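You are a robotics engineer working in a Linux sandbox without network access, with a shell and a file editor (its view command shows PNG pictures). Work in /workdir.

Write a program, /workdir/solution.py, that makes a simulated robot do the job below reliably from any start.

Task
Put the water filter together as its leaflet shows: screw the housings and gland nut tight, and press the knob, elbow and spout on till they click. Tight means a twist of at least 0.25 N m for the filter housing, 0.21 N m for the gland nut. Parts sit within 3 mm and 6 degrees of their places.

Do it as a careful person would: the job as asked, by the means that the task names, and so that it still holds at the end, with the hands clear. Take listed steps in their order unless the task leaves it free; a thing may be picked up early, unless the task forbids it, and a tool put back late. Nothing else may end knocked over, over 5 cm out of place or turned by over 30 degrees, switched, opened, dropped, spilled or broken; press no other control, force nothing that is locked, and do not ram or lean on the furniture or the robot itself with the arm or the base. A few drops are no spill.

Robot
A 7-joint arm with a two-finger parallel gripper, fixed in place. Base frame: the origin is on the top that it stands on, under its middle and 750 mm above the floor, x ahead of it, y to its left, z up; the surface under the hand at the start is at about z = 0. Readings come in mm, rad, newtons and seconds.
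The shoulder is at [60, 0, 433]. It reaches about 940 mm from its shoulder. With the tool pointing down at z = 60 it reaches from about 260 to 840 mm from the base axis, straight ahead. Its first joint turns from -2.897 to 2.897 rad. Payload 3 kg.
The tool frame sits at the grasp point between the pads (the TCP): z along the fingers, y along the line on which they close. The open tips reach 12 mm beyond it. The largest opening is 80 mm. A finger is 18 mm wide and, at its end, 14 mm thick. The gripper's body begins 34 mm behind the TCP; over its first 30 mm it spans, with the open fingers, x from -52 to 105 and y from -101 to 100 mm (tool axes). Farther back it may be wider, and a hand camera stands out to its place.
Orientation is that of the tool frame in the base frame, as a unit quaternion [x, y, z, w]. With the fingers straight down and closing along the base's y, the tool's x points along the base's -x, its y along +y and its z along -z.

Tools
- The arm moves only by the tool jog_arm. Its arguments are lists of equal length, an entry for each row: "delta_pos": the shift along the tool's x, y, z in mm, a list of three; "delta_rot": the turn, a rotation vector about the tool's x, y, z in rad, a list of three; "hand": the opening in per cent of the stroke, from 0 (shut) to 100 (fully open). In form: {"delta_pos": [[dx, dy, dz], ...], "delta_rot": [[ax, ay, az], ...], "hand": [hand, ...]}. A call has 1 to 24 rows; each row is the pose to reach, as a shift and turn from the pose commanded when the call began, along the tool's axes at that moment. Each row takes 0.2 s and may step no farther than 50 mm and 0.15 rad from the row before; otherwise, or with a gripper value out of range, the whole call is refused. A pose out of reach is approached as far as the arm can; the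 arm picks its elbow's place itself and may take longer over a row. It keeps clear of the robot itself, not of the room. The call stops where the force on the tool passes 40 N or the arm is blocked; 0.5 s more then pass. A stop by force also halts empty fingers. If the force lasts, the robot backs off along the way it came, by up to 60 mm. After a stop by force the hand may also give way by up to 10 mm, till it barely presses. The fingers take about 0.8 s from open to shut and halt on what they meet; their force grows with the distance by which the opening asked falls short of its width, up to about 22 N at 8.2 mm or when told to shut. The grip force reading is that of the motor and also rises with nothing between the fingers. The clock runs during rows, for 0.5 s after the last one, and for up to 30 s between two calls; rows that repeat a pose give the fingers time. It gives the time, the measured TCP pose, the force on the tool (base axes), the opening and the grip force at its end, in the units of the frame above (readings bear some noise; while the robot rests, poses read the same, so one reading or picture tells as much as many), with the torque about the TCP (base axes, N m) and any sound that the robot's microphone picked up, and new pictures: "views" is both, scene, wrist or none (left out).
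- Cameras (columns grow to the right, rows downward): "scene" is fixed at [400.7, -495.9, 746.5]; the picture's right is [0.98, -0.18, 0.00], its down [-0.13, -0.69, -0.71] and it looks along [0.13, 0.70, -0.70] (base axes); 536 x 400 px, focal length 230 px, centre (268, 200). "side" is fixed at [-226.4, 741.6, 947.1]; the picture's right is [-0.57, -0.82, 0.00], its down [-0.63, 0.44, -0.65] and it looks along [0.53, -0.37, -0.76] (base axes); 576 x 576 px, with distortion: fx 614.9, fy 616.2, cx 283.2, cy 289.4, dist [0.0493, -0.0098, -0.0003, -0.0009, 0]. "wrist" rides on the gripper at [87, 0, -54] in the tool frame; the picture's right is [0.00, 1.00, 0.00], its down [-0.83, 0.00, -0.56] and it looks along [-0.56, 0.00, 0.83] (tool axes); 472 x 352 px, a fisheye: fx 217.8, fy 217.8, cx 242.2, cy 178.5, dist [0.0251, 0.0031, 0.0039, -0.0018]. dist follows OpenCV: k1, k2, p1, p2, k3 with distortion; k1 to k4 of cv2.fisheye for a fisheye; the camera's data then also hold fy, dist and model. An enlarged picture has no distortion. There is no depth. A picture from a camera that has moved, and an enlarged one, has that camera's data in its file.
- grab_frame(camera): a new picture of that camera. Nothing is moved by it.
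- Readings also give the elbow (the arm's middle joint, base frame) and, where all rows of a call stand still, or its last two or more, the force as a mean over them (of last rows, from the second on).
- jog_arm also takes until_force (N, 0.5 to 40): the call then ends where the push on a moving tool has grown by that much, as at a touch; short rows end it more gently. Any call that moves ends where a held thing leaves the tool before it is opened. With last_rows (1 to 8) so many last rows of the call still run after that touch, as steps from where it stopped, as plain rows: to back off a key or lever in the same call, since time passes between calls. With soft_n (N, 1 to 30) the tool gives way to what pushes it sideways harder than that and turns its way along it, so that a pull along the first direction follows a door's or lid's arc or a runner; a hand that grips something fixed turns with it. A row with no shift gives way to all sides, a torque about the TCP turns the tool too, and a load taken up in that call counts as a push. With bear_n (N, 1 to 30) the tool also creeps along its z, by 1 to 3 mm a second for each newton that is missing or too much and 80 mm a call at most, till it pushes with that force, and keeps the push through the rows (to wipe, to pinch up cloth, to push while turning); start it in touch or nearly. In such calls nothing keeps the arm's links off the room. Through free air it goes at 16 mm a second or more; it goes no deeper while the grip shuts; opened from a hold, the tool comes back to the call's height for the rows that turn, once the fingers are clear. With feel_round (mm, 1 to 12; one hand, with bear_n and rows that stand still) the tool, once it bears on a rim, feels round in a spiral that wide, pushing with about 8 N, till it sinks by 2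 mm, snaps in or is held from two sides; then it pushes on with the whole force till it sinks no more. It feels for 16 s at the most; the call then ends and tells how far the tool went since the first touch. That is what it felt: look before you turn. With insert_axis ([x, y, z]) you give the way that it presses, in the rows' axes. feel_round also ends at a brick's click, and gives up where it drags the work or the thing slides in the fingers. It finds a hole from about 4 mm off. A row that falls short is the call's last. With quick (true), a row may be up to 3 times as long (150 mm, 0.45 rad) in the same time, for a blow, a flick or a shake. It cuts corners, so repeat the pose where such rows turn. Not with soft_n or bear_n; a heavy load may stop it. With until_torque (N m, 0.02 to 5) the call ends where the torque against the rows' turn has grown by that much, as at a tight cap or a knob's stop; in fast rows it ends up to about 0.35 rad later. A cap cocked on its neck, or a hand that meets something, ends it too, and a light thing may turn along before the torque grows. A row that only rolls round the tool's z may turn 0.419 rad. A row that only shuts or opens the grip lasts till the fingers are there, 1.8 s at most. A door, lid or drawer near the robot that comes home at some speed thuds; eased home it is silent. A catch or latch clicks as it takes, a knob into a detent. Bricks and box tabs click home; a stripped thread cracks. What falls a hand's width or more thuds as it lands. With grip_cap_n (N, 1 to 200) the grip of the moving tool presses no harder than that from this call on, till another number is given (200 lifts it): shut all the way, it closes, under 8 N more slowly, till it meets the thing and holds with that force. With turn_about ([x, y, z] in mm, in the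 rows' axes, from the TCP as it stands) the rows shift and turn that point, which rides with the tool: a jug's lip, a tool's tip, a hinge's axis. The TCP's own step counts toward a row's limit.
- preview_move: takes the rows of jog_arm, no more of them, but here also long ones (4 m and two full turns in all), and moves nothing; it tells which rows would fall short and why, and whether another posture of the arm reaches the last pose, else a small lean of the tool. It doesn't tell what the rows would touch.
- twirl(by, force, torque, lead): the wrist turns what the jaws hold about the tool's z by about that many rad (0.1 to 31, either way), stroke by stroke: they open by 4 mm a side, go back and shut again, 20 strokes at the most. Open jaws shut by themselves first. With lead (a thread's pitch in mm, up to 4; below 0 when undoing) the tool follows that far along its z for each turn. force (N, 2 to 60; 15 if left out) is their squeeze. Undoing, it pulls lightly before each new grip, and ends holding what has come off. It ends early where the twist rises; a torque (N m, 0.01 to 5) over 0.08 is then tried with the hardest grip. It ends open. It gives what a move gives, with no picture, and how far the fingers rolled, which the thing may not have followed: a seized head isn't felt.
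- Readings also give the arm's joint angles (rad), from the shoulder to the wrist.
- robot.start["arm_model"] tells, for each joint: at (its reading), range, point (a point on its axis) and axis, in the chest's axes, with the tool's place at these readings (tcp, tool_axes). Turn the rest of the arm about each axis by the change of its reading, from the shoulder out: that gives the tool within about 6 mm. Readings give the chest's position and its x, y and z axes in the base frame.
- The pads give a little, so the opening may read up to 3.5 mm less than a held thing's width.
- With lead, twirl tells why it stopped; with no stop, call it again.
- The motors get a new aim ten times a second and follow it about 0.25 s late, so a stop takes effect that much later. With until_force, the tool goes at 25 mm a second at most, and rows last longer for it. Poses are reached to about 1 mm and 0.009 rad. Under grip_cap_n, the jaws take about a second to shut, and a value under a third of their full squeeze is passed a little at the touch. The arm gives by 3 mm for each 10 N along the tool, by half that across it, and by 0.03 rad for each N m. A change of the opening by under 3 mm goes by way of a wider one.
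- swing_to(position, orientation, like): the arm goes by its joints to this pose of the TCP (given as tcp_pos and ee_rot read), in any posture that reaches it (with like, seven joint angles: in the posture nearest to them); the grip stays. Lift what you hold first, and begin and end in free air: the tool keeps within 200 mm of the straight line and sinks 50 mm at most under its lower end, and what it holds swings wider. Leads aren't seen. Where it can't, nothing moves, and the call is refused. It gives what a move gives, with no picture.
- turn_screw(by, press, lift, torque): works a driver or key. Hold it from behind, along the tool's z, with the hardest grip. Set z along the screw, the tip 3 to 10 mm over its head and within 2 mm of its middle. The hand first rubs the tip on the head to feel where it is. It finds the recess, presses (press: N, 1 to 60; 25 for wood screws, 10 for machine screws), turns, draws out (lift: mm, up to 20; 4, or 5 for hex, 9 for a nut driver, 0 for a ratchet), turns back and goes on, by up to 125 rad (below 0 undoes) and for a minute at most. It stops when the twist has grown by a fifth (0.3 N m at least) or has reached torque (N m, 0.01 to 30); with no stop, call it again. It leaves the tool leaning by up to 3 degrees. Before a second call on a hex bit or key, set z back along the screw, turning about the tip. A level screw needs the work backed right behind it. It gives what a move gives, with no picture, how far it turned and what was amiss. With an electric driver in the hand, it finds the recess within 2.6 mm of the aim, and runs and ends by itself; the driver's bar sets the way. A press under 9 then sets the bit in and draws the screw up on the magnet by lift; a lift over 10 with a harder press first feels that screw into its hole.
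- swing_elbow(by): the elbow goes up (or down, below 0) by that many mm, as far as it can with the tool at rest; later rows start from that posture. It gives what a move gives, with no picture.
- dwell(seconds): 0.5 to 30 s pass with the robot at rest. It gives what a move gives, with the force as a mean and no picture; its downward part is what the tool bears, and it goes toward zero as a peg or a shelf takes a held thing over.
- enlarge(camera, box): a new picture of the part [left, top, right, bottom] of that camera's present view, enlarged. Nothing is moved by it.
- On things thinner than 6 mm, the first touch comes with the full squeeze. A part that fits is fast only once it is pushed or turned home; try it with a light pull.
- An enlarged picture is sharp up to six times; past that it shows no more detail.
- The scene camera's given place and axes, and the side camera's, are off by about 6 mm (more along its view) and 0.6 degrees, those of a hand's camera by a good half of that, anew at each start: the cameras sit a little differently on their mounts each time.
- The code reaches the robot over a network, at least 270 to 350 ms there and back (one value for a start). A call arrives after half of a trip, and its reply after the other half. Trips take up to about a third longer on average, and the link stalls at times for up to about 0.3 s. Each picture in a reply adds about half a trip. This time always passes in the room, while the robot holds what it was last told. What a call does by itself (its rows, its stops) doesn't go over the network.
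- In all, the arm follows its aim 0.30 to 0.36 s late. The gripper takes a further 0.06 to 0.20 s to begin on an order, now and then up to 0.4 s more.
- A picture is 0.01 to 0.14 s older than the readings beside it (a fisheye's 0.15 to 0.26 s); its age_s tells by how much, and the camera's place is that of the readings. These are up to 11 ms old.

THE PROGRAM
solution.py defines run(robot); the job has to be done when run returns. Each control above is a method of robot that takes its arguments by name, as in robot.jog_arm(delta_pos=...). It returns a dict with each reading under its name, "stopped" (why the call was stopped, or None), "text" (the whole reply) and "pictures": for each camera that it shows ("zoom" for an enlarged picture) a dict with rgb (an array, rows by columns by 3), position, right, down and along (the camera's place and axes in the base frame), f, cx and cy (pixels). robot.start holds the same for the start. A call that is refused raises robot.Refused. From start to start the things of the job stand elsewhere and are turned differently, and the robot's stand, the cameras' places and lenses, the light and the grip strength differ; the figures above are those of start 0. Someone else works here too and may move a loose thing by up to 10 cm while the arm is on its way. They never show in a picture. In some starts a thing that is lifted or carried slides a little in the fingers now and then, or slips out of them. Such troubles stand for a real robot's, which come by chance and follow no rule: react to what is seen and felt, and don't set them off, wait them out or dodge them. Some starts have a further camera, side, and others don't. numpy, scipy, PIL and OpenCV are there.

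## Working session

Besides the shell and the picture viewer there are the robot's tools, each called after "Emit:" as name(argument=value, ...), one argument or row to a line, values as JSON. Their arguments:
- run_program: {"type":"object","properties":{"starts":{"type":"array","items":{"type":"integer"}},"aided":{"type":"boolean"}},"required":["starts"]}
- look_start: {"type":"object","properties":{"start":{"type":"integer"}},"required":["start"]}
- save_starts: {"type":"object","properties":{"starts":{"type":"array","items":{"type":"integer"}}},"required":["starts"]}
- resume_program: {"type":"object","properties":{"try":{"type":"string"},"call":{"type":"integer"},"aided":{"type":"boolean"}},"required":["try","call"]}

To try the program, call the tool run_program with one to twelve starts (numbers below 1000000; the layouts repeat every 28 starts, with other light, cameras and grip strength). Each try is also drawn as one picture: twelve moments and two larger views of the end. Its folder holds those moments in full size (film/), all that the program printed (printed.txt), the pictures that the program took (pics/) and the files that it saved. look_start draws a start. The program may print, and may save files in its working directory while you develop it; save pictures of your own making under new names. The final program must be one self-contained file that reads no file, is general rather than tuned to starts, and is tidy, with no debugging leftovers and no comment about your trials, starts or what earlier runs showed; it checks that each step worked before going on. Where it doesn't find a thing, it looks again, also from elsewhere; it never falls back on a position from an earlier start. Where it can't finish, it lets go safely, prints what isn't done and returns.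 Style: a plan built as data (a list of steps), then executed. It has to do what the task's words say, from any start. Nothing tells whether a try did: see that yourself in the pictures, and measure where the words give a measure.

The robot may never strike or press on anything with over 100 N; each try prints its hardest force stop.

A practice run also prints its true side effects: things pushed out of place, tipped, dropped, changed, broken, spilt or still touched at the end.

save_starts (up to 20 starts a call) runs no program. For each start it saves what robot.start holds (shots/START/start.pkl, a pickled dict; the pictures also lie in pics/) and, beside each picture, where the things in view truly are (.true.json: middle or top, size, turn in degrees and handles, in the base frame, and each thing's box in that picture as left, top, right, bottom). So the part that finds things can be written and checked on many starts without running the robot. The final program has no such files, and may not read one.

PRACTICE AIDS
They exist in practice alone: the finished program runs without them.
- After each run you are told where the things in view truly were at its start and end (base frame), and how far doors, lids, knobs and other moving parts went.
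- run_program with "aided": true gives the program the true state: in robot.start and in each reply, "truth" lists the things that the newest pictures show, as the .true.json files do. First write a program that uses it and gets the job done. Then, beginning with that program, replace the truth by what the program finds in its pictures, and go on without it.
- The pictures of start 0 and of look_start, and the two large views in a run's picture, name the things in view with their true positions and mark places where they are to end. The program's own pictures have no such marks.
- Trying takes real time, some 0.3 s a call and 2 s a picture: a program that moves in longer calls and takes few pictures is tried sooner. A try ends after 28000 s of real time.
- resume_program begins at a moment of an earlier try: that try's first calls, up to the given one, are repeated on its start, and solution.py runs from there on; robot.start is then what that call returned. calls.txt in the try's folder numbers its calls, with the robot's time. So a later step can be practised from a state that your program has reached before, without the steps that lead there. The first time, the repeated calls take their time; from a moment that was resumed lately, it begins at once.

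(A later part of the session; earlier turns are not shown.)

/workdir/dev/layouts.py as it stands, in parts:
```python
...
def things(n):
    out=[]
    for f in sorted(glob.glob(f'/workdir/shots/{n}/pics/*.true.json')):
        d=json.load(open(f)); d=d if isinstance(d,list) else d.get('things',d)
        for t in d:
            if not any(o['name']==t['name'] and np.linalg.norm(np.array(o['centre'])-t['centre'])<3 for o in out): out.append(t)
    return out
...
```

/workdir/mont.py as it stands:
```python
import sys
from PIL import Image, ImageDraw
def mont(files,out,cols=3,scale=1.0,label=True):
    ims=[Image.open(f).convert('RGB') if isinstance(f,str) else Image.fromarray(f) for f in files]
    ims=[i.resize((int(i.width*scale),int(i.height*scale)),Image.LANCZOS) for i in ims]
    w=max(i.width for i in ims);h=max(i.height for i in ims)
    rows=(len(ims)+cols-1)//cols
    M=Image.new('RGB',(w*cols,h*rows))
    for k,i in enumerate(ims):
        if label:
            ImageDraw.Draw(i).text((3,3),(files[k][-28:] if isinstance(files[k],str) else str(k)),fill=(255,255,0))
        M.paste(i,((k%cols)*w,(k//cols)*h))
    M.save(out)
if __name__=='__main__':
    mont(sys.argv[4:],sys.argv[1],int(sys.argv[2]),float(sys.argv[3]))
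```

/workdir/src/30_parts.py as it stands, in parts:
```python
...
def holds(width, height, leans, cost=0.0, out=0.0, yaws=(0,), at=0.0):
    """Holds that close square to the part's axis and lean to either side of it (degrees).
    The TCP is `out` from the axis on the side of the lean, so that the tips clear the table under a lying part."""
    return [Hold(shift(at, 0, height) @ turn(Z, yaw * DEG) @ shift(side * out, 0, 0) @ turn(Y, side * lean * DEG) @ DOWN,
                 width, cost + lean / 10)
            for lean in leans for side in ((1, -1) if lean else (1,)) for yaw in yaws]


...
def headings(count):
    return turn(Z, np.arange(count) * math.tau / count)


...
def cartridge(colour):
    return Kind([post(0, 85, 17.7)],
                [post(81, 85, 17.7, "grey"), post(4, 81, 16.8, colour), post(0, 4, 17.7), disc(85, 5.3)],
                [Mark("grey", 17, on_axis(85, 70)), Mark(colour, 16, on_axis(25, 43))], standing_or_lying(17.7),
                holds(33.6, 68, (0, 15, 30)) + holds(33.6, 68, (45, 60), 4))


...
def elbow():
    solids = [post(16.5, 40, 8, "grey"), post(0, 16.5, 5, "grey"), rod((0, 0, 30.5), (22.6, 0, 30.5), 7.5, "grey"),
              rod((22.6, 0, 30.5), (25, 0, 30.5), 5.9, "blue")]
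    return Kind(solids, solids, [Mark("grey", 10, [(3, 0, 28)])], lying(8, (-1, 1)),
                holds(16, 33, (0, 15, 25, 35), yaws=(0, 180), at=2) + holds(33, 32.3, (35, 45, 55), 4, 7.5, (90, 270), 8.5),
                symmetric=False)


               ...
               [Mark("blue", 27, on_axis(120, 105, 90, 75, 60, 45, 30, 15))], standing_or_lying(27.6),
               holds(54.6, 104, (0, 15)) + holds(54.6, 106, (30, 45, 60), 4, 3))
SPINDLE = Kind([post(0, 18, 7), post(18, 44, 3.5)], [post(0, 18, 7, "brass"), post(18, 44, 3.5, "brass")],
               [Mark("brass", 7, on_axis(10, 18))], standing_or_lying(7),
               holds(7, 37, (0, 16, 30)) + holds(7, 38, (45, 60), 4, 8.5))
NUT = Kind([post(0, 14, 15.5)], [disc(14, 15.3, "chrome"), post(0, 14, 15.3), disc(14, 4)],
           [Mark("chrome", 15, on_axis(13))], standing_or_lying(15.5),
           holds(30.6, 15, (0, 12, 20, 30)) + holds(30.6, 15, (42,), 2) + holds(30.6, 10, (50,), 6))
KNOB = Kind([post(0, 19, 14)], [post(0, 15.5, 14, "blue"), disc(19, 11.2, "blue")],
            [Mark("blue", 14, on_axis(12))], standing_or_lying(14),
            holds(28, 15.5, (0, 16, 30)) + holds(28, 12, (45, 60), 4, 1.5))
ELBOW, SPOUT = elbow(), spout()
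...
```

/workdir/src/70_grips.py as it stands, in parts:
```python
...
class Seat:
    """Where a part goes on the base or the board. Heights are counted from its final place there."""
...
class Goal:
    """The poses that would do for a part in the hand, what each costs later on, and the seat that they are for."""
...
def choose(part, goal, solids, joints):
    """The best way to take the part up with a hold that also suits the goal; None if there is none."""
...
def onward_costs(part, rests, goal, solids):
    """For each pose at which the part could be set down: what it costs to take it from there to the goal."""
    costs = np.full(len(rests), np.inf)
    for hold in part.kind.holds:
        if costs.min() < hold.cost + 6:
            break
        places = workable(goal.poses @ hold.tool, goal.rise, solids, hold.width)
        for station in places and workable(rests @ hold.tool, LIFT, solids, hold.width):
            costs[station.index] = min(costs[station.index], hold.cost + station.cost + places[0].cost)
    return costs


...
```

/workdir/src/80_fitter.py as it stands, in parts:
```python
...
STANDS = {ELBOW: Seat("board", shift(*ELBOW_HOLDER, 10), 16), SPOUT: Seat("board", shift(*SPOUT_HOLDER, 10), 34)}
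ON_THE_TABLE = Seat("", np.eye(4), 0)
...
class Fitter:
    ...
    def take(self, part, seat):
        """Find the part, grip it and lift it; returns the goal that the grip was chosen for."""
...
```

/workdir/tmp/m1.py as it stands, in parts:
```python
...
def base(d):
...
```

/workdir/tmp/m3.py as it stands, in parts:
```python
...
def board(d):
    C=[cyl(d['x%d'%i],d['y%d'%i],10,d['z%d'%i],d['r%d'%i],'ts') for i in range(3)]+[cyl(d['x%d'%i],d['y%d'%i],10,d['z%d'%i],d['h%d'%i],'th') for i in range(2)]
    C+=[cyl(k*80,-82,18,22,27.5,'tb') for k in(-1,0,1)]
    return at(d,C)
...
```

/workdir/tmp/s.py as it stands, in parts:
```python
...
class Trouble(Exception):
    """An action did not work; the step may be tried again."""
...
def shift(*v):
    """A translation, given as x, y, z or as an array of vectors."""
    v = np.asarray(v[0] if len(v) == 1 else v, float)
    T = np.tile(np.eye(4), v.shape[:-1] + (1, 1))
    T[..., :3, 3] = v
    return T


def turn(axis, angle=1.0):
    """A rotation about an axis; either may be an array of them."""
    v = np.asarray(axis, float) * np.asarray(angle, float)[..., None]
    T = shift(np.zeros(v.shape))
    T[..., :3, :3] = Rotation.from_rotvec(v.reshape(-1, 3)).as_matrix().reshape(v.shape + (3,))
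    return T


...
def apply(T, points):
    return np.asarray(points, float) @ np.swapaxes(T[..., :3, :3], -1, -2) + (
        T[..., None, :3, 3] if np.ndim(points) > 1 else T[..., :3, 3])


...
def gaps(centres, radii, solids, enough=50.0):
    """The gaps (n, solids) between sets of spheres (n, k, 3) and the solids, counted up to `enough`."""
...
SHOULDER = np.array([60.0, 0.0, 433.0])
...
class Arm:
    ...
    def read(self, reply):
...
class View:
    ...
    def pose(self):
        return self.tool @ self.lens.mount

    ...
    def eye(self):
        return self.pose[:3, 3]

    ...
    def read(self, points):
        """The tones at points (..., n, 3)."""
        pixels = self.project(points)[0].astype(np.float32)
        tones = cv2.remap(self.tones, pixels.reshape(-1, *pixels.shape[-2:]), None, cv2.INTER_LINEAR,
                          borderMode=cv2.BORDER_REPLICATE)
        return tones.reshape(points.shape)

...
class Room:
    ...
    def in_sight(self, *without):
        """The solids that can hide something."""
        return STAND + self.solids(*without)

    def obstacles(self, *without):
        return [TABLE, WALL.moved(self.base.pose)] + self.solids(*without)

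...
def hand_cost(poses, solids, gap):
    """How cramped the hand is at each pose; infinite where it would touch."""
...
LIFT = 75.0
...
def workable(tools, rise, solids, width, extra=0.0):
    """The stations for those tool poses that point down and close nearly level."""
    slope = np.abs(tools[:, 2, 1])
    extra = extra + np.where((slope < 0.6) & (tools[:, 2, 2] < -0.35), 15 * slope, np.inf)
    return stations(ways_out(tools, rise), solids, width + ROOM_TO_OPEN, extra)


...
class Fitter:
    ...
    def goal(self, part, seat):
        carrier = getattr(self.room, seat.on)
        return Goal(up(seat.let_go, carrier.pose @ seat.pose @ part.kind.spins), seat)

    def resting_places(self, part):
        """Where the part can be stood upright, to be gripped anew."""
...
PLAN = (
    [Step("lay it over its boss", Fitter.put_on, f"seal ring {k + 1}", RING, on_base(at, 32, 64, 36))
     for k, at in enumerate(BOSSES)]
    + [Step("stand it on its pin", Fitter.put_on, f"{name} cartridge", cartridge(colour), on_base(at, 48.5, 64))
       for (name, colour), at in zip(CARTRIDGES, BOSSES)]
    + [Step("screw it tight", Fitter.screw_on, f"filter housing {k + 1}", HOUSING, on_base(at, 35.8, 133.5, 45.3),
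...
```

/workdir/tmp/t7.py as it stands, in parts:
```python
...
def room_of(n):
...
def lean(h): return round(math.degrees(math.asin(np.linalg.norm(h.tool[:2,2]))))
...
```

```bash
cd /workdir && cat src/80_fitter.py src/90_plan.py; cat tmp/t7.py dev/d1.py dev/logproxy.py dev/layouts.py build.sh last.sh
```

```text
# ---------------------------------------------------------------- handling the parts

IN_THE_FINGERS = (2, 0.7, 2, 0.006, 0.12, 0.006)      # how a part may sit askew, in the tool's axes
BARELY_MOVED = (2, 2, 1e-3, 1e-5, 1e-5, 0.01)
STANDS = {ELBOW: Seat("board", shift(*ELBOW_HOLDER, 10), 16), SPOUT: Seat("board", shift(*SPOUT_HOLDER, 10), 34)}
ON_THE_TABLE = Seat("", np.eye(4), 0)


@dataclass
class Thread:
    """A screw joint, and the holds and stroke angles with which it can be turned."""
    length: float
    pitch: float
    tight: float          # N m
    holds: list
    spans: tuple


class Fitter:
    """Takes parts up and puts them on. `grip` is the tool's pose in the frame of the part that it holds."""

    def __init__(self, robot, parts):
        self.arm, self.room = Arm(robot), Room(parts)
        self.scout = Scout(self.arm, self.room)
        self.held = self.grip = self.width = None

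    def goal(self, part, seat):
        carrier = getattr(self.room, seat.on)
        return Goal(up(seat.let_go, carrier.pose @ seat.pose @ part.kind.spins), seat)

    def resting_places(self, part):
        """Where the part can be stood upright, to be gripped anew."""
        if part.kind in STANDS and self.room.board.pose is not None:
            seat = STANDS[part.kind]
            return Goal(self.room.board.pose @ seat.pose @ headings(24), seat)
        spots = shift(self.room.spots + [part.middle * (1, 1, 0)])
        gaps_around = clearance(apply(spots, part.kind.balls[:, :3]), part.kind.balls[:, 3], self.room.in_sight(part))
        return Goal((spots[gaps_around > min(15, gaps_around.max() - 1), None] @ headings(12)).reshape(-1, 4, 4), ON_THE_TABLE)

    def prepare(self, part, seat):
        """How to take the part up, and where to: its seat, or first a place where it can be gripped anew."""
        goal, solids = self.goal(part, seat), self.room.obstacles(part)
        choice = choose(part, goal, solids, self.arm.joints)
        if not choice:
            rest = self.resting_places(part)
            goal = replace(rest, extra=onward_costs(part, rest.poses, goal, solids))
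            choice = choose(part, goal, solids, self.arm.joints)
        if not choice:
            part.score = 0.0
            raise Trouble(f"the hand cannot get at the {part.name}")
        return choice, goal

    def take(self, part, seat):
        """Find the part, grip it and lift it; returns the goal that the grip was chosen for."""
        arm, scout = self.arm, self.scout
        for _ in range(6):
            scout.find(part)
            choice, goal = self.prepare(part, seat)
            part.pose, part.on, hold = choice.pose, None, choice.hold
            arm.fingers(hold.width + ROOM_TO_OPEN)
            scout.go(choice.station.joints[-1])
            arm.jog([arm.aim])
            views = [scout.look(part.middle, 100)]
            if not scout.confirm(part, views) or apart(part.pose @ hold.tool, choice.station.poses[0], 40) > 5:
                continue
            way = ways_out(part.pose @ hold.tool[None], LIFT)[0]
            if arm.line(way[-1]) and arm.line(way[0], 5, until_force=5):
                views.append(scout.look(part.middle, 25 + np.linalg.norm(part.kind.middle)))
                if scout.confirm(part, views) and apart(part.pose @ hold.tool, way[0], 20) < 3 and self.close_on(part, hold):
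                    self.move(stride(arm.aim, way[1], 6) + stride(way[1], way[-1], 15))
                    return goal
            arm.fingers(hold.width + ROOM_TO_OPEN)
            arm.line(way[-1], 12)
        raise Trouble(f"the {part.name} could not be gripped")

    def close_on(self, part, hold):
        """Shut the fingers, which centre the part between them; tells whether they hold it."""
        self.arm.fingers(0)
        if not -4.5 < self.arm.gap - hold.width < 2:
            return False
        off = inverse(self.arm.pose) @ part.pose @ hold.tool
        self.grip = hold.tool @ inverse(shift(off[:3, 3] * (1, 0, 1)) @ turn(Y, rotvec(off)[1]))
        self.held, self.width = part, hold.width
        return True

    def move(self, rows, **options):
        """Jog with a part in the fingers; tells whether all rows were run."""
        arm, part = self.arm, self.held
        done = arm.jog(rows, **options)
        part.pose = arm.pose @ inverse(self.grip)
        if "left the tool" in arm.stopped or arm.gap < self.width - 5:
            part.pose, part.score, self.held = up(-part.pose[2, 3], part.pose), 0.0, None
            raise Trouble(f"the {part.name} slipped out of the fingers")
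        return done

    def carry(self, goal):
        """Bring the held part over one of the goal's poses, and return that pose."""
        arm, part = self.arm, self.held
        solids = self.room.obstacles(part)
        balls = np.concatenate([hand_balls(self.width), np.column_stack(
            [apply(inverse(self.grip), part.kind.balls[:, :3]), part.kind.balls[:, 3]])])
        places = workable(goal.poses @ self.grip, goal.rise, solids, self.width, goal.extra)
        best = (np.inf, None, None)
        for tried, station in enumerate(sorted(places, key=lambda s: s.cost + 1.5 * travel(s.joints[-1], arm.joints))[:24:2]):
            rows, cost = carrying(arm.joints, station, solids, balls, self.scout.rng)
            best = min(best, (cost, rows, station), key=lambda option: option[0])
            if best[0] < station.cost + 4 + 2 * tried:
                break
        _, rows, station = best
        if station is None or not self.move(rows):
            raise Trouble(f"the {part.name} could not be carried to its place")
        return goal.poses[station.index]

    def sight(self, pose, seat):
        """From just above, see where the seat is and how the part sits in the fingers; returns the part's goal."""
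        arm, room, part = self.arm, self.room, self.held
        hover = up(seat.entry - seat.let_go + 12, pose @ self.grip)
        self.move(stride(arm.aim, hover, 12) + [hover])
        view = self.scout.look(part.pose[:3, 3], 150)
        seen = fit(part.kind, part.pose, [view], room.in_sight(part), IN_THE_FINGERS, axes=arm.pose)
        seen = fit(part.kind, seen, [view], room.in_sight(part), IN_THE_FINGERS, 2, arm.pose)
        if score(part.kind, seen, [view], room.in_sight(part)) > score(part.kind, part.pose, [view], room.in_sight(part)):
            part.pose, self.grip = seen, inverse(seen) @ arm.pose
        if seat.on:
            carrier = getattr(room, seat.on)
            before = carrier.pose
            room.move(carrier, fit(carrier.kind, before, [view], room.in_sight(carrier), BARELY_MOVED, 4))
            pose = carrier.pose @ inverse(before) @ pose
        return pose

    def lower(self, pose, seat):
        """Lower the held part to a pose, feeling for the way in if it lands on a rim; tells whether it is there."""
        arm, tool = self.arm, pose @ self.grip
        self.move(stride(arm.aim, up(seat.entry - seat.let_go + 7, tool), 4))
        self.move(stride(arm.aim, up(-1 if seat.let_go else -2, tool), 2.5), until_force=4)
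        for _ in range(2):
            if arm.pose[2, 3] - tool[2, 3] > 2:
                self.move([arm.aim], bear_n=8, feel_round=4, insert_axis=(-Z @ arm.aim[:3, :3]).tolist())
        return arm.pose[2, 3] - tool[2, 3] <= 2

    def click(self):
        """Press the held part down till it clicks; tells whether it has."""
        for force in (6, 10, 16):
            self.move([self.arm.aim])
            if not self.clicked():
                self.move(stride(self.arm.aim, up(-2 - force / 3, self.arm.aim), 1), until_force=force)
        return self.clicked()

    def clicked(self):
        latch = [sound for sound in self.arm.sounds if any(word in sound for word in ("snap", "click", "pop"))]
        return bool(latch) and "pop" not in latch[-1].split()[-1]

    def let_go(self, rise):
        self.arm.fingers(self.width + ROOM_TO_OPEN)
        self.held = None
        self.arm.line(up(rise, self.arm.aim), 12, rest=1)

    def set_down(self, goal, clicks=False):
        """Carry the held part to the goal, put it on and let go."""
        part, seat = self.held, goal.seat
        pose = self.carry(goal)
        for _ in range(3):
            pose = self.sight(pose, seat)
            self.arm.sounds.clear()
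            if (self.lower(pose, seat) or self.clicked()) and (not clicks or self.click()):
                self.let_go(goal.rise)
                part.pose, part.score, part.on = pose, 1.0, getattr(self.room, seat.on, None)
                return
            self.move(stride(self.arm.aim, up(seat.entry + 6 - self.arm.aim[2, 3] + (pose @ self.grip)[2, 3], self.arm.aim), 4))
        raise Trouble(f"the {part.name} would not go on")

    def check(self, part, seat, height):
        """Look whether the part sits on its seat, at that height."""
        room = self.room
        view = self.scout.look(part.middle, 150)
        room.move(room.base, fit(BASE, room.base.pose, [view], room.in_sight(room.base), BARELY_MOVED, 4))
        part.pose = place = up(height, room.base.pose @ seat.pose)
        if not self.scout.confirm(part, [view]) or np.linalg.norm(part.middle - apply(place, part.kind.middle)) > 3:
            part.on = None
            raise Trouble(f"the {part.name} does not sit as it should")
        part.pose = place

    def put_on(self, part, seat, thread=None, clicks=False):
        """Put a part on its seat; one that screws on is left at the start of its thread."""
        for _ in range(3):
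            goal = self.take(part, seat)
            self.set_down(goal, clicks and goal.seat is seat)
            if goal.seat is seat:
                return self.check(part, seat, thread.length if thread else 0)
        raise Trouble(f"no grip on the {part.name} suits its seat")

    def screw_on(self, part, seat, thread):
        """Put a part on its thread unless it is there, and turn it clockwise, stroke by stroke, till it is tight."""
        arm, room = self.arm, self.room
        if part.on is not room.base:
            self.put_on(part, seat, thread)
        pose = room.base.pose @ seat.pose
        strokes = choose_strokes(thread, pose, room.obstacles(part), arm.joints)
        if not strokes:
            raise Trouble(f"there is no room to turn the {part.name}")
        hold, station, span = strokes
        opening, start, twists, turned = hold.width + 9, station.poses[6], [], 0.0
        height = part.pose[2, 3] - pose[2, 3]
        arm.fingers(opening)
        self.scout.go(station.joints[-1])
        if not arm.line(up(height, start), 5, until_force=5):
            raise Trouble(f"the fingers met something beside the {part.name}")
        while not is_tight(twists, thread):
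            if turned > math.tau * (thread.length / thread.pitch + 1.5):
                raise Trouble(f"the {part.name} does not get tight")
            begin = up(max(height - turned * thread.pitch / math.tau, 0), start)
            rows = [arm.aim] + stride(arm.aim, begin) + [begin] * 3
            arm.jog(rows, [opening] * (len(rows) - 1) + [0])
            turned += self.stroke(begin, pose[:3, 3], span, thread, twists)
        arm.fingers(opening)
        arm.line(up(LIFT, arm.aim), 12, rest=1)
        self.check(part, seat, 0)

    def stroke(self, begin, axis, span, thread, twists):
        """Turn on from a pose; where the twist rises, in small steps with a reading after each. Returns the angle."""
        arm, angle, wary = self.arm, 0.0, 2 * (max(twists[-2:], default=0) > 0.15)
        while angle < span - 0.02 and not is_tight(twists, thread):
            end = min(angle + 0.05, span) if wary else span
            angles = np.linspace(angle, end, math.ceil((end - angle) / 0.075) + 1)[1:]
            rows = up(-0.6 - angles * thread.pitch / math.tau, about(axis, turn(Z, -angles)) @ begin)
            if wary:
                arm.jog([rows[-1]] * 2)
            done = wary or arm.jog(rows, until_torque=thread.tight + 0.1)
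            if not done and "torque" not in arm.stopped:
                return angle + 0.1
            angle = end if done else max(-rotvec(arm.aim @ inverse(begin))[2], angle)
            twists.append(arm.moment[2])
            wary = 3 if not done or twists[-1] > 0.15 else max(wary - 1, 0)
        return angle


def is_tight(twists, thread):
    """Whether the twist is well over the mark, or has stayed over it while the fingers slip."""
    firm = len(twists) >= 2 and min(twists[-2:]) > 1.8 * thread.tight
    return firm or (len(twists) >= 12 and np.median(twists[-12:]) > 1.1 * thread.tight)


# ---------------------------------------------------------------- the plan

@dataclass
class Step:
    text: str
    action: object
    part: str
    kind: Kind
    seat: Seat
    options: dict = field(default_factory=dict)


def on_base(at, foot, entry, let_go=0.0, facing=0.0):
    """A seat on the base, from the heights of the part's foot: at the end, at the first touch, and when it is let go."""
    return Seat("base", shift(*at, foot) @ turn(Z, facing * DEG), entry - foot, max(let_go - foot, 0))


HOUSING_THREAD = Thread(9.5, 3.0, 0.25, holds(54.6, 104, (0,)), (3.0, 1.6, 0.8))
NUT_THREAD = Thread(4.4, 1.45, 0.21, holds(30.6, 12, (0, 12, 20, 28, 36)), (1.0, 0.7, 0.45, 0.25))
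CARTRIDGES = [("white", "pale"), ("black", "black"), ("orange", "orange")]      # from the inlet end

PLAN = (
    [Step("lay it over its boss", Fitter.put_on, f"seal ring {k + 1}", RING, on_base(at, 32, 64, 36))
     for k, at in enumerate(BOSSES)]
    + [Step("stand it on its pin", Fitter.put_on, f"{name} cartridge", cartridge(colour), on_base(at, 48.5, 64))
       for (name, colour), at in zip(CARTRIDGES, BOSSES)]
    + [Step("screw it tight", Fitter.screw_on, f"filter housing {k + 1}", HOUSING, on_base(at, 35.8, 133.5, 45.3),
            {"thread": HOUSING_THREAD}) for k, at in enumerate(BOSSES)]
    + [Step("stand it in the valve", Fitter.put_on, "valve spindle", SPINDLE, on_base(VALVE, 32, 50.5)),
       Step("screw it tight", Fitter.screw_on, "gland nut", NUT, on_base(VALVE, 39, 76, 43.4), {"thread": NUT_THREAD}),
       Step("press it on", Fitter.put_on, "valve knob", KNOB, on_base(VALVE, 64, 76), {"clicks": True}),
       Step("press it in", Fitter.put_on, "inlet elbow", ELBOW, on_base(INLET, 31.5, 48, facing=180), {"clicks": True}),
       Step("press it in", Fitter.put_on, "swivel spout", SPOUT, on_base(OUTLET, 32, 50.5, facing=-90), {"clicks": True})])
TRIES = 4


def free_the_hand(fitter):
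    """Set down what is held, and lift the hand clear."""
    arm = fitter.arm
    try:
        if fitter.held:
            fitter.set_down(fitter.resting_places(fitter.held))
    except Trouble:
        if fitter.held:
            fitter.held.score = 0.0
            arm.line(up(-fitter.held.pose[2, 3], arm.aim), 4, until_force=4)
            fitter.let_go(LIFT)
    if arm.gap < STROKE - 2:
        arm.fingers(arm.gap + ROOM_TO_OPEN)
    arm.line(up(max(190 - arm.aim[2, 3], 0), arm.aim), 12)


def carry_out(fitter, step, part):
    for tries_left in reversed(range(TRIES)):
        try:
            return step.action(fitter, part, step.seat, **step.options)
        except (Trouble, fitter.arm.robot.Refused) as trouble:
            print(f"{step.part}: {trouble}")
            free_the_hand(fitter)
            if not tries_left:
                raise


def run(robot):
    parts = [Thing(step.part, step.kind) for step in PLAN]
    fitter, done = Fitter(robot, parts), 0
    try:
        fitter.scout.take_stock()
        for step, part in zip(PLAN, parts):
            carry_out(fitter, step, part)
            done += 1
        free_the_hand(fitter)
    except (Trouble, robot.Refused) as trouble:
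        print(f"Stopped: {trouble}")
    for step in PLAN[done:]:
        print(f"Not done: {step.part}, {step.text}")
# offline feasibility: plan every step on true poses
import sys; sys.path.insert(0,'/workdir/dev')
from data import *
BASES={0:(265,260,-90),1:(290,215,0),3:(410,-215,180),8:(265,110,-90),12:(265,360,-90),24:(265,-40,-90),11:(266,-110,-135),16:(441,67,-135)}
for n in (2,7,10,13,15,20,21,27): BASES[n]=(230,-145,-135)
for n in (4,5,6,18,22,25): BASES[n]=(301,-74,-135)
for n in (9,14,17,19): BASES[n]=(265,60,-90)
def room_of(n):
    parts=[Thing(s.part,s.kind) for s in PLAN]
    f=Fitter.__new__(Fitter); f.room=room=Room(parts); f.arm=type('A',(),{})(); f.arm.joints=np.array([0,*LOOKOUTS[0]])
    fs=sorted(glob.glob(f'/workdir/runs/*_start{n}/room.pkl')); seen=None
    if fs: seen={nm:p for nm,p,_ in pickle.load(open(fs[-1],'rb'))['things']}
    elif n<12: seen=dict(pickle.load(open(f'/workdir/tmp/room{n}.pkl','rb'))[1])
    T=things(n); b=[t for t in T if 'base' in t['name']]
    x,y,a=BASES.get(n) or (*b[0]['centre'][:2],b[0]['yaw']); room.base.pose=shift(x,y,0)@turn(Z,a*DEG)
    R=[t for t in T if 'ring' in t['name']]; c=np.mean([t['centre'] for t in R],0); room.board.pose=shift(c[0],c[1],0)@turn(Z,R[0]['yaw']*DEG)@shift(0,82,0)
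    l=[t for t in T if 'leaf' in t['name']]; room.leaflet.pose=shift(*l[0]['centre'][:2],0)@turn(Z,l[0]['yaw']*DEG) if l else room.base.pose@shift(0,280,0)
    for p in parts:
        t=[t for t in T if p.name.rstrip(' 123') in t['name']][0]; T.remove(t); c=np.array(t['centre'])
        if 'spout' in p.name: p.pose=room.board.pose@HOLDERS[SPOUT][0]; continue
        key=p.name.split()[-1]
        if t['tilt'] and seen and seen.get(key) is not None and np.linalg.norm(apply(seen[key],p.kind.middle)-c)<8: p.pose=seen[key]; continue
        Rm=turn(Z,t['yaw']*DEG)@turn(X,90*DEG if t['tilt']>60 else 0); p.pose=shift(c)@Rm@shift(-p.kind.middle)
        if t['tilt'] and t['tilt']!=90: p.pose=up(3,p.pose)
    room.spots=[p.middle*(1,1,0) for p in parts if abs(p.pose[2,3])<3]
    return f,parts
def lean(h): return round(math.degrees(math.asin(np.linalg.norm(h.tool[:2,2]))))
if __name__=='__main__':
  for n in map(int,sys.argv[1:]):
    f,parts=room_of(n); line=f'{n}: '; t0=time.time()
    for step,p in zip(PLAN,parts):
        line+=p.name.replace(' cartridge','').rstrip(' 123').split()[-1][:3]
        for _ in range(2):
            try: ch,goal=f.prepare(p,step.seat)
            except Trouble: line+=' FAIL'; break
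            line+=f' {ch.cost:.0f}'+(f'/{lean(ch.hold)}' if lean(ch.hold) else '')
            pl=workable(goal.poses@ch.hold.tool,goal.rise,f.room.obstacles(p),ch.hold.width,goal.extra)[0]; f.arm.joints=pl.joints[-1]; p.pose=goal.poses[pl.index]
            if goal.seat is step.seat: break
            line+='>'
        p.pose=f.room.base.pose@step.seat.pose
        if 'thread' in step.options:
            s=choose_strokes(step.options['thread'],p.pose,f.room.obstacles(p),f.arm.joints); line+=f' [{s[2]}/{lean(s[0])} {s[1].cost:.0f}]' if s else ' [FAIL]'
        line+=' '
    print(line,f'{time.time()-t0:.0f}s',flush=True)

def run(robot):
    r = Proxy(robot); arm = Arm(r)
    parts = [Thing('ring', RING) for _ in range(3)] + [Thing('housing', HOUSING) for _ in range(3)] + [Thing(c, cartridge(k)) for c, k in (('orange', 'orange'), ('black', 'black'), ('white', 'pale'))] + [Thing(n, k) for n, k in (('spout', SPOUT), ('knob', KNOB), ('spindle', SPINDLE), ('elbow', ELBOW), ('nut', NUT))]
    room = Room(parts); sc = Scout(arm, room); pics = []
    shoot = sc.shoot
    def shoot2(o, h):
        v = shoot(o, h); pics.append(dict(rgb=v.rgb, f=v.f, centre=v.centre, tool=v.tool, pose=arm.pose, gap=arm.gap)); return v
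    sc.shoot = shoot2
    try: sc.take_stock()
    except Exception: log(traceback.format_exc())
    m = inverse(CAMERA) @ sc.lens.mount
    line = f'RESULT pics {len(pics)} base {room.base.pose[:2, 3]} {heading(room.base.pose[:3, 0]) / DEG:.1f} s{room.base.score:.2f} mount {m[:3, 3]} {rotvec(m) * 1000} board {room.board.score:.2f} | '
    for th in parts:
        if th.pose is None: line += th.name + ' NONE '; continue
        c = apply(th.pose, {'elbow': (8.5, 0, 20), 'spout': (32.4, 0, 76)}.get(th.name, th.kind.middle))
        e = min(np.linalg.norm(c - t['centre']) for t in r.truth if th.name in t['name']); line += f'{th.name[:3]} {th.score:.2f}/{e:.0f}' + ('! ' if e > 4 else ' ')
    log(line.replace('0.', '.'), f'cpu {time.process_time():.0f}')
    pickle.dump(dict(pics=pics, truth=r.truth, lens=(sc.lens.mount, sc.lens.white), joints=arm.joints, things=[(t.name, t.pose, t.score) for t in room.things]), open('room.pkl', 'wb'))


# ======== DEV: logging proxy
import pickle, sys, time, traceback
np.set_printoptions(precision=2, suppress=True, linewidth=220)
OUT = None
def log(*a):
    global OUT
    if OUT is None: OUT = open('out.txt', 'w')
    print(*a, file=OUT); OUT.flush()
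KEYS = ('time_s','tcp_pos','ee_rot','wrist_force','moment','finger_gap','grasp_force','joint angles','elbow','chest position','chest axes')
class Proxy:
    def __init__(s, robot):
        s._r = robot; s.start = robot.start; s.Refused = robot.Refused; s.n = 0; s.truth = robot.start.get('truth'); s.last = robot.start
    def __getattr__(s, name):
        fn = getattr(s._r, name)
        def call(**kw):
            short = {k: (np.round(v, 2).tolist() if isinstance(v, (list, float)) else v) for k, v in kw.items() if k not in ('delta_pos', 'delta_rot', 'hand', 'orientation', 'like')}
            if 'hand' in kw: short = dict(n=len(kw['hand']), d=np.round(kw['delta_pos'][-1], 1).tolist(), r=np.round(kw['delta_rot'][-1], 3).tolist(), h=round(kw['hand'][-1] * .8, 1), **short)
            s.n += 1
            try: r = fn(**kw)
            except s.Refused as e:
                log(f'  #{s.n} {name} {short} REFUSED {e}'); raise
            if 'truth' in r: s.truth = r['truth']
            if 'tcp_pos' in r:
                s.last = r
                extra = [l[:150] for l in r['text'].split('\n') if l.split(':')[0] not in KEYS + ('mean force',) and 'joints allow a turn' not in l and not l.startswith('stopped')]
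                st = str(r['stopped'] or '').replace('the force on the tool changed by as much as was asked', 'TOUCH').replace("; the commanded pose now lies on the row's line, as far along as the tool got", '').replace('stopped in ', '')
                f = lambda v: ','.join('%g' % x for x in v)
                log(f"  #{s.n} {name[:5]} {' '.join(f'{k}={f(v) if isinstance(v, list) else v}' for k, v in short.items() if k != 'position')} > t{r['time_s']:.0f} p {f(r['tcp_pos'])} F {f(r['wrist_force'])} M {f(r['moment'])} g {r['finger_gap']}", st, extra or '')
            elif 'heard' in r.get('text', ''): log('  pic', [l for l in r['text'].split('\n') if 'heard' in l])
            return r
        return call
import json,glob,pickle,numpy as np
def things(n):
    out=[]
    for f in sorted(glob.glob(f'/workdir/shots/{n}/pics/*.true.json')):
        d=json.load(open(f)); d=d if isinstance(d,list) else d.get('things',d)
        for t in d:
            if not any(o['name']==t['name'] and np.linalg.norm(np.array(o['centre'])-t['centre'])<3 for o in out): out.append(t)
    return out
if __name__=='__main__':
    for n in range(28):
        s=pickle.load(open(f'/workdir/shots/{n}/start.pkl','rb'))
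        T=things(n); b=[t for t in T if 'base' in t['name']]
        print(n,s['tcp_pos'],list(s['pictures']),len(T),[ (t.get('centre'),t['yaw']) for t in b])
#!/bin/bash
# build.sh            -> final solution.py
# build.sh dev/a.py.. -> src + logging proxy + given dev files
cd /workdir
if [ $# -eq 0 ]; then cat src/[0-9]*.py > solution.py; else cat src/[0-9]*.py dev/logproxy.py "$@" > solution.py; fi
cp solution.py tmp/s.py
python3 -c "import sys; sys.path.insert(0,'tmp'); import s" && wc -l solution.py
#!/bin/bash
# print out.txt of the newest run (or given run number)
if [ -n "$1" ]; then d=$(ls -d /workdir/runs/$1*); else d=$(ls -d /workdir/runs/* | tail -1); fi
cat $d/out.txt | cut -c1-${W:-400}
```

```bash
cd /workdir && ./build.sh && cat dev/data.py && cat > tmp/t8.py <<'EOF'
import sys; sys.path.insert(0,'/workdir/tmp'); sys.path.insert(0,'/workdir/dev')
from t7 import *
def upto(n,name):
    f,parts=room_of(n)
    for step,p in zip(PLAN,parts):
        if name in p.name: return f,step,p
        p.pose=f.room.base.pose@step.seat.pose
if __name__=='__main__':
  for n in map(int,sys.argv[2:]):
    f,step,p=upto(n,sys.argv[1]); solids=f.room.obstacles(p); goal=f.goal(p,step.seat)
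    print(n,p.pose[:3].round(2).tolist(), [t for t in things(n) if sys.argv[1] in t['name']][0])
    rest=f.resting_places(p)
    for h in p.kind.holds:
        tools=p.pose@p.kind.spins@h.tool
        a=workable(tools,LIFT,solids,h.width); b=workable(goal.poses@h.tool,goal.rise,solids,h.width); c=workable(rest.poses@h.tool,rest.rise,solids,h.width)
        print('  ',lean(h),h.width,h.tool[:3,3].round(1),'z',tools[0,2,2].round(2),'hand',hand_cost(tools,solids,h.width+13).min().round(1),*[f'{s[0].cost:.1f}' if s else '-' for s in (a,b,c)])
EOF
python3 tmp/t8.py elbow 0 12
```

```text
1584 solution.py
import sys,glob,pickle,json,time
sys.path[:0]=['/workdir/tmp','/workdir/dev','/workdir']
import numpy as np, cv2
from mont import mont
from layouts import things
np.set_printoptions(precision=2,suppress=True,linewidth=200)
def survey(n):
    return pickle.load(open(sorted(glob.glob(f'/workdir/runs/*_start{n}/survey.pkl'))[-1],'rb'))
from s import *
def views_of(d, tags=('inner','outer')):
    lens=Lens(CAMERA.copy(),np.ones(3,np.float32)); V=[]
    for v in d['views']:
        if v['tag'] in tags: w=View(v['pic'],lens,80); w.tag=v['tag']; V.append(w)
    return lens,V
def draw(view,items,others=[],scale=2,crop=None):
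    im=cv2.resize(view.rgb,None,fx=scale,fy=scale,interpolation=cv2.INTER_CUBIC)
    for kind,pose in items:
        P=view.samples(kind.outline,pose)[0][view.visible(kind.outline,pose,others)]
        for u in (view.project(P)[0]+.5)*scale: im[int(u[1]):int(u[1])+2,int(u[0]):int(u[0])+2]=(255,0,255)
    if crop:
        u=((view.project(apply(items[0][1],items[0][0].middle))[0]+.5)*scale).astype(int); im=np.pad(im,((crop,crop),(crop,crop),(0,0))); u=np.clip(u,0,472*scale)
        im=im[u[1]:u[1]+2*crop,u[0]:u[0]+2*crop]
    return im
def show(T): return f'({T[0,3]:.1f},{T[1,3]:.1f},{T[2,3]:.1f}) yaw {heading(T[:3,0])/DEG:.1f} tilt {between(T[:3,2],Z)/DEG:.0f}'
def kit():
    return [Thing('ring',RING) for _ in range(3)]+[Thing('housing',HOUSING) for _ in range(3)]+[Thing(c,cartridge(k)) for c,k in (('orange','orange'),('black','black'),('white','pale'))]+[Thing(n,k) for n,k in (('spout',SPOUT),('knob',KNOB),('spindle',SPINDLE),('elbow',ELBOW),('nut',NUT))]
def centre(th,pose):
    c={'elbow':(8.5,0,20),'spout':(32.4,0,76)}.get(th.name,th.kind.middle); return apply(pose,c)
def error(th,pose,known):
    if pose is None: return 999,None
    c=centre(th,pose); t=min((t for t in known if th.name in t['name']),key=lambda t:np.linalg.norm(c-t['centre'])); return np.linalg.norm(c-t['centre']),t
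def residuals(kind,pairs,others=[]):
    """median outward offsets per solid and sort of edge; pairs=(view,pose)"""
    o=kind.outline; idx=np.concatenate([[k]*len(edge_samples(s)) for k,s in enumerate(kind.shape)]); R={}
    for v,pose in pairs:
        seen=v.visible(o,pose,others)
        if not seen.any(): continue
        P,N,_,border=v.samples(o,pose); off,st,px=v.edges(P[seen],N[seen],2.0)
        ax=np.array([kind.shape[k].pose[:3,2] for k in idx]); top=(o.second*ax).sum(-1)
        for k,t,fl,b,x,s_ in zip(idx[seen],top[seen],o.flank[seen],border[seen],off,st):
            R.setdefault((int(k),'flank' if fl and not t else ('top' if t>0 else 'bot' if t<0 else 'side')+('' if b else '-in')),[]).append((x,s_))
    for k in sorted({k for k,_ in R}):
        s=kind.shape[k]; print(f'  {k} r{s.half[0]:.1f} z{s.pose[2,3]-s.half[2]:.1f}..{s.pose[2,3]+s.half[2]:.1f}',' | '.join(f'{w} n{len(v)} {np.median([a[0] for a in v]):+.2f}~{np.median(np.abs(np.array(v)[:,0]-np.median(np.array(v)[:,0]))):.2f} s{np.median([a[1] for a in v]):.2f}' for (kk,w),v in sorted(R.items()) if kk==k))
def load(path):
    d=pickle.load(open(path,'rb')); lens=Lens(*d['lens']); V=[]
    for p in d['pics']:
        C=p['tool']@CAMERA; V.append(View(dict(rgb=p['rgb'],f=p['f'],cx=p['centre'][0]+.5,cy=p['centre'][1]+.5,position=C[:3,3],right=C[:3,0],down=C[:3,1],along=C[:3,2]),lens,p['gap']))
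    room=Room(kit())
    for th,(nm,p,s) in zip(room.things,d['things']): th.pose,th.score=p,s
    return d,lens,V,room
0 [[-0.79, -0.0, -0.62, 396.99], [0.62, -0.0, -0.79, -51.18], [-0.0, -1.0, 0.0, 18.0]] {'name': 'inlet elbow', 'centre': [378.0, -60.0, 18.0], 'size': [33.0, 16.0, 40.0], 'yaw': -39.0, 'tilt': 90, 'foot_top_z': [9.0, 26.0], 'box': [232, 256, 245, 267]}
   0 16 [ 2.  0. 33.] z -0.0 hand inf - - 1.1
   0 16 [ 2.  0. 33.] z -0.0 hand inf - - 1.2
   15 16 [ 2.  0. 33.] z -0.0 hand inf - - 0.8
   15 16 [ 2.  0. 33.] z -0.0 hand inf - - 0.9
   15 16 [ 2.  0. 33.] z -0.0 hand inf - - 1.0
   15 16 [ 2.  0. 33.] z -0.0 hand inf - - 0.9
   25 16 [ 2.  0. 33.] z -0.0 hand inf - - 0.8
   25 16 [ 2.  0. 33.] z -0.0 hand inf - - 0.9
   25 16 [ 2.  0. 33.] z -0.0 hand inf - - 1.0
   25 16 [ 2.  0. 33.] z -0.0 hand inf - 3.1 1.0
   35 16 [ 2.  0. 33.] z -0.0 hand inf - - 1.0
   35 16 [ 2.  0. 33.] z -0.0 hand inf - - 1.0
   35 16 [ 2.  0. 33.] z -0.0 hand inf - - 1.2
   35 16 [ 2.  0. 33.] z -0.0 hand inf - 1.2 1.1
   35 33 [ 8.5  7.5 32.3] z 0.57 hand inf - - 0.8
   35 33 [ 8.5 -7.5 32.3] z -0.57 hand inf - - 1.0
   35 33 [ 8.5 -7.5 32.3] z -0.57 hand inf - - 1.1
   35 33 [ 8.5  7.5 32.3] z 0.57 hand inf - - 1.0
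   45 33 [ 8.5  7.5 32.3] z 0.71 hand inf - - 1.5
   45 33 [ 8.5 -7.5 32.3] z -0.71 hand inf - - 1.2
   45 33 [ 8.5 -7.5 32.3] z -0.71 hand 14.1 - - 5.4
   45 33 [ 8.5  7.5 32.3] z 0.71 hand inf - - 6.4
   55 33 [ 8.5  7.5 32.3] z 0.82 hand inf - - 3.8
   55 33 [ 8.5 -7.5 32.3] z -0.82 hand inf - - 2.9
   55 33 [ 8.5 -7.5 32.3] z -0.82 hand inf - - -
   55 33 [ 8.5  7.5 32.3] z 0.82 hand inf - - -
12 [[0.07, -0.01, -1.0, 275.6], [1.0, -0.02, 0.07, -135.04], [-0.02, -1.0, 0.0, 9.49]] {'name': 'inlet elbow', 'centre': [257.0, -126.0, 8.0], 'size': [33.0, 16.0, 40.0], 'yaw': -95.0, 'tilt': 90, 'foot_top_z': [-1.0, 16.0], 'box': [310, 99, 319, 107]}
   0 16 [ 2.  0. 33.] z -0.0 hand inf - - 1.3
   0 16 [ 2.  0. 33.] z -0.0 hand inf - - 1.3
   15 16 [ 2.  0. 33.] z 0.0 hand inf - - 0.9
   15 16 [ 2.  0. 33.] z -0.01 hand inf - - 0.9
   15 16 [ 2.  0. 33.] z -0.01 hand inf - - 1.0
   15 16 [ 2.  0. 33.] z 0.0 hand inf - - 0.9
   25 16 [ 2.  0. 33.] z 0.01 hand inf - - 0.9
   25 16 [ 2.  0. 33.] z -0.01 hand inf - - 1.0
   25 16 [ 2.  0. 33.] z -0.01 hand inf - - 1.0
   25 16 [ 2.  0. 33.] z 0.01 hand inf - 3.1 0.9
   35 16 [ 2.  0. 33.] z 0.01 hand inf - - 1.1
   35 16 [ 2.  0. 33.] z -0.02 hand inf - - 1.1
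   35 16 [ 2.  0. 33.] z -0.02 hand inf - - 1.2
   35 16 [ 2.  0. 33.] z 0.01 hand inf - 1.2 1.2
   35 33 [ 8.5  7.5 32.3] z 0.57 hand inf - - 1.0
   35 33 [ 8.5 -7.5 32.3] z -0.58 hand inf - - 1.0
   35 33 [ 8.5 -7.5 32.3] z -0.58 hand inf - - 1.1
   35 33 [ 8.5  7.5 32.3] z 0.57 hand inf - - 1.2
   45 33 [ 8.5  7.5 32.3] z 0.7 hand inf - - 1.5
   45 33 [ 8.5 -7.5 32.3] z -0.71 hand inf - - 1.2
   45 33 [ 8.5 -7.5 32.3] z -0.71 hand inf - - 4.3
   45 33 [ 8.5  7.5 32.3] z 0.7 hand inf - - 4.2
   55 33 [ 8.5  7.5 32.3] z 0.82 hand inf - - 1.5
   55 33 [ 8.5 -7.5 32.3] z -0.82 hand inf - - 3.9
   55 33 [ 8.5 -7.5 32.3] z -0.82 hand inf - - -
   55 33 [ 8.5  7.5 32.3] z 0.82 hand inf - - -
```

```bash
cd /workdir && python3 - <<'EOF'
import re
def sub(path,a,b,count=1):
    s=open(path).read(); assert a in s,(path,a); open(path,'w').write(s.replace(a,b,count))
sub('src/30_parts.py',"holds(33, 32.3, (35, 45, 55), 4, 7.5, (90, 270), 8.5),","holds(33, 32.3, (35, 45, 55), 4, 7.5, (90, 270), 8.5)\n                + holds(33, 30.5, (70,), 0, 7.2, (90, 270), 8.5) + holds(33, 30.5, (90,), 0, 5.5, (90, 270), 8.5),")
sub('src/30_parts.py',"holds(33.6, 68, (45, 60), 4))","holds(33.6, 68, (45, 60), 4) + holds(33.6, 43, (90,), 4))")
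sub('src/30_parts.py',"holds(54.6, 106, (30, 45, 60), 4, 3))","holds(54.6, 106, (30, 45, 60), 4, 3) + holds(52.8, 60, (90,), 4))")
sub('src/30_parts.py',"holds(7, 38, (45, 60), 4, 8.5))","holds(7, 38, (45, 60), 4, 8.5) + holds(14, 12, (90,), 4, 6.5))")
sub('src/30_parts.py',"holds(30.6, 10, (50,), 6))","holds(30.6, 15, (50, 60), 4) + holds(30.6, 10, (50,), 6) + holds(30.6, 7, (90,), 4))")
sub('src/30_parts.py',"holds(28, 12, (45, 60), 4, 1.5))","holds(28, 12, (45, 60), 4, 1.5) + holds(28, 9, (90,), 4))")
sub('src/70_grips.py',"places = workable(goal.poses @ hold.tool, goal.rise, solids, hold.width)\n","places = workable(goal.poses @ hold.tool, goal.rise, solids, hold.width, goal.extra)\n")
s=open('src/80_fitter.py').read()
a=s.index('    def resting_places'); b=s.index('    def take(')
s=s[:a]+'''    def on_the_table(self, part, rests):
        """The part in any of the resting poses, at the clearest of the places where parts have stood."""
        spots = np.array(self.room.spots + [part.middle * (1, 1, 0)])
        space = gaps(spots[:, None] + 30 * Z, np.zeros(1), self.room.in_sight(part), 150)[:, :-1].min(-1)
        spots = spots[np.argsort(np.abs(np.linalg.norm(spots - SHOULDER * (1, 1, 0), axis=-1) - 450) / 4 - space)[:3]]
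        centred = shift(-apply(rests, part.kind.middle) * (1, 1, 0)) @ rests
        return Goal((shift(spots)[:, None] @ centred).reshape(-1, 4, 4), ON_THE_TABLE)

    def upright(self, part):
        """Where the part can be stood upright."""
        if part.kind in STANDS:
            return Goal(self.room.board.pose @ STANDS[part.kind].pose @ headings(24), STANDS[part.kind])
        return self.on_the_table(part, headings(12))

    def lying(self, part):
        rests = part.kind.rests[part.kind.rests[:, 2, 2] < 0.5]
        return self.on_the_table(part, rests @ turn(Z, part.kind.symmetric * math.pi / 2))

    def prepare(self, part, seat):
        """How to take the part up, and where to: its seat, or first a place where it can be gripped better."""
        goal, solids = self.goal(part, seat), self.room.obstacles(part)
        options = [(choose(part, goal, solids, self.arm.joints), goal)]
        for stage in (self.upright, self.lying)[:1 + (part.pose[2, 2] < 0.7)]:
            if any(choice and choice.cost < AWKWARD for choice, _ in options):
                break
            rest = stage(part)
            goal = replace(rest, extra=NEW_GRIP + onward_costs(part, rest.poses, goal, solids))
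            options.append((choose(part, goal, solids, self.arm.joints), goal))
        if not any(choice for choice, _ in options):
            part.score = 0.0
            raise Trouble(f"the hand cannot get at the {part.name}")
        return min((option for option in options if option[0]), key=lambda option: option[0].cost)

'''+s[b:]
s=s.replace('ON_THE_TABLE = Seat("", np.eye(4), 0)\n','ON_THE_TABLE = Seat("", np.eye(4), 0)\nNEW_GRIP, AWKWARD = 10.0, 35.0      # what it costs to set a part down on the way, and from which cost on that is weighed\n')
open('src/80_fitter.py','w').write(s)
sub('tmp/t7.py','for _ in range(2):','for _ in range(3):')
EOF
./build.sh && (python3 tmp/t7.py $(seq 0 2 27) > tmp/o1 & python3 tmp/t7.py $(seq 1 2 27) > tmp/o2; wait; sort -n tmp/o1 tmp/o2)
```

```text
1597 solution.py
0: rin 6 rin 7 rin 6 whi 3 bla 10/15 ora 6 hou 4 [3.0/0 1] hou 4 [3.0/0 3] hou 7/15 [1.6/0 3] spi 8 nut FAIL [0.45/36 9] kno 17/30 elb FAIL spo 10  8s
1: rin 10 rin 6 rin 6 whi 6 bla 4 ora 3 hou 7/15 [1.6/0 5] hou 5/15 [1.6/0 3] hou 6 [3.0/0 3] spi 5 nut 10/12 [1.0/28 3] kno 8 elb FAIL spo 6  6s
2: rin 6 rin 6 rin 6 whi 6 bla 7 ora 6 hou 8/15 [1.6/0 5] hou 8/15 [1.6/0 6] hou 6/15 [1.6/0 5] spi 8 nut 9 [1.0/36 6] kno 8 elb 62/70> 38/45> 12/25 spo 8  11s
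3: rin 11/15 rin 15/30 rin 14/30 whi 2 bla 3 ora 3 hou 2 [3.0/0 1] hou 2 [3.0/0 2] hou 5 [3.0/0 3] spi 7 nut 9/12 [1.0/12 7] kno 8 elb 60/90> 37/45> 10/25 spo 7  11s
4: rin 7 rin 6 rin 6 whi 6 bla 6 ora 6 hou 9 [0.8/0 4] hou 7/15 [1.6/0 4] hou 8/15 [1.6/0 5] spi 9 nut 13/30 [0.25/36 8] kno 10 elb FAIL spo 10  8s
5: rin 7 rin 6 rin 7 whi 6 bla 6 ora 7 hou 9/15 [0.8/0 4] hou 7/15 [1.6/0 4] hou 8/15 [1.6/0 5] spi 9 nut 13/30 [0.25/36 7] kno 11/16 elb FAIL spo 10  9s
6: rin 7 rin 6 rin 6 whi 6 bla 5 ora 6 hou 6 [0.8/0 4] hou 8/15 [1.6/0 4] hou 8/15 [1.6/0 5] spi 9 nut 17/42 [0.25/36 7] kno 11/16 elb 43/45> 14/25 spo 9  10s
7: rin 6 rin 6 rin 7 whi 6 bla 5 ora 5 hou 6/15 [1.6/0 5] hou 8/15 [1.6/0 6] hou 7/15 [1.6/0 5] spi 8 nut 10 [1.0/36 6] kno 10 elb 61/70> 40/45> 12/35 spo 8  12s
8: rin 12/15 rin 7 rin 7 whi 6 bla 6 ora 7 hou 6/15 [1.6/0 5] hou 6/15 [3.0/0 6] hou 7/15 [0.8/0 6] spi 8 nut 11 [0.45/36 9] kno 9 elb FAIL spo 8/15  8s
9: rin 6 rin 6 rin 7 whi 6 bla 7 ora 7 hou 6/15 [1.6/0 5] hou 7/15 [0.8/0 5] hou 8/15 [0.8/0 6] spi 8 nut 10 [0.45/36 9] kno 11/16 elb 60/90> 38/45> 12/25 spo 9  12s
10: rin 6 rin 6 rin 7 whi 6 bla 6 ora 6 hou 6/15 [1.6/0 5] hou 8/15 [1.6/0 6] hou 8/15 [1.6/0 5] spi 8 nut 17/20 [1.0/36 6] kno 7 elb FAIL spo 8  8s
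11: rin 7 rin 6 rin 6 whi 6 bla 5 ora 4 hou 9 [1.6/0 5] hou 8/15 [3.0/0 6] hou 8/15 [1.6/0 5] spi 9/16 nut 10/12 [0.7/36 9] kno 9 elb 40/45> 13/25 spo 8  10s
12: rin 8 rin 8 rin 8 whi 2 bla 2 ora 5 hou 6/15 [3.0/0 1] hou 4 [3.0/0 2] hou 3 [3.0/0 3] spi 9 nut 9 [0.45/36 8] kno 9 elb 61/90> 38/45> 9/25 spo 7  10s
13: rin 6 rin 6 rin 7 whi 6 bla 6 ora 7 hou 6/15 [1.6/0 5] hou 7/15 [1.6/0 6] hou 7/15 [1.6/0 5] spi 9/16 nut 10 [1.0/36 6] kno 8 elb FAIL spo 8  8s
14: rin 6 rin 6 rin 7 whi 7 bla 7 ora 6 hou 5/15 [1.6/0 5] hou 8/15 [0.8/0 5] hou 8/15 [0.8/0 6] spi 8 nut 12 [0.45/36 9] kno 10 elb FAIL spo 9  8s
15: rin 6 rin 7 rin 7 whi 6 bla 6 ora 6 hou 6/15 [1.6/0 5] hou 7/15 [1.6/0 6] hou 8/15 [1.6/0 5] spi 9 nut 10/12 [1.0/36 6] kno 11/30 elb FAIL spo 8  8s
16: rin 7 rin 13/30 rin 12/30 whi 3 bla 2 ora 3 hou 2 [3.0/0 1] hou 3 [3.0/0 2] hou 9/15 [3.0/0 4] spi 6 nut 7 [1.0/20 5] kno FAIL elb FAIL spo 8  7s
17: rin 6 rin 6 rin 7 whi 6 bla 6 ora 7 hou 5/15 [1.6/0 5] hou 7/15 [0.8/0 5] hou 8/15 [0.8/0 6] spi 9 nut 10 [0.45/36 9] kno 8 elb FAIL spo 9  8s
18: rin 7 rin 6 rin 6 whi 7 bla 4 ora 7 hou 6 [0.8/0 4] hou 7/15 [1.6/0 4] hou 8/15 [1.6/0 5] spi 10 nut 13/30 [0.25/36 7] kno 8 elb 62/70> 41/45> 14/25 spo 9  12s
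19: rin 6 rin 6 rin 7 whi 4 bla 8 ora 7 hou 5/15 [1.6/0 5] hou 8/15 [0.8/0 5] hou 8/15 [0.8/0 6] spi 7 nut 12/12 [0.45/36 9] kno 10/16 elb 45/45> 13/25 spo 9  10s
20: rin 6 rin 6 rin 7 whi 4 bla 6 ora 6 hou 8/15 [1.6/0 5] hou 7/15 [1.6/0 6] hou 7/15 [1.6/0 5] spi 10/16 nut 10 [1.0/36 6] kno 7 elb FAIL spo 8  7s
21: rin 6 rin 6 rin 7 whi 6 bla 6 ora 5 hou 8/15 [1.6/0 5] hou 7/15 [1.6/0 6] hou 7/15 [1.6/0 5] spi 9 nut 10/12 [1.0/36 6] kno 9/16 elb FAIL spo 9  8s
22: rin 7 rin 6 rin 6 whi 6 bla 6 ora 6 hou 8 [0.8/0 4] hou 6/15 [1.6/0 4] hou 8/15 [1.6/0 5] spi 9 nut 14 [0.25/36 8] kno 10 elb FAIL spo 10  8s
24: rin 7 rin 7 rin 7 whi 5 bla 5 ora 6 hou 7/15 [0.8/0 5] hou 8/15 [0.8/0 6] hou 7/15 [1.6/0 5] spi 60/90> 18/45 nut 8 [1.0/28 5] kno 7 elb FAIL spo 8  9sTraceback (most recent call last):
  File "/workdir/tmp/t7.py", line 30, in <module>
    f,parts=room_of(n); line=f'{n}: '; t0=time.time()
            ~~~~~~~^^^
  File "/workdir/tmp/t7.py", line 15, in room_of
    x,y,a=BASES.get(n) or (*b[0]['centre'][:2],b[0]['yaw']); room.base.pose=shift(x,y,0)@turn(Z,a*DEG)
                            ~^^^
IndexError: list index out of range
Traceback (most recent call last):
  File "/workdir/tmp/t7.py", line 30, in <module>
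    f,parts=room_of(n); line=f'{n}: '; t0=time.time()
            ~~~~~~~^^^
  File "/workdir/tmp/t7.py", line 15, in room_of
    x,y,a=BASES.get(n) or (*b[0]['centre'][:2],b[0]['yaw']); room.base.pose=shift(x,y,0)@turn(Z,a*DEG)
                            ~^^^
IndexError: list index out of range
```

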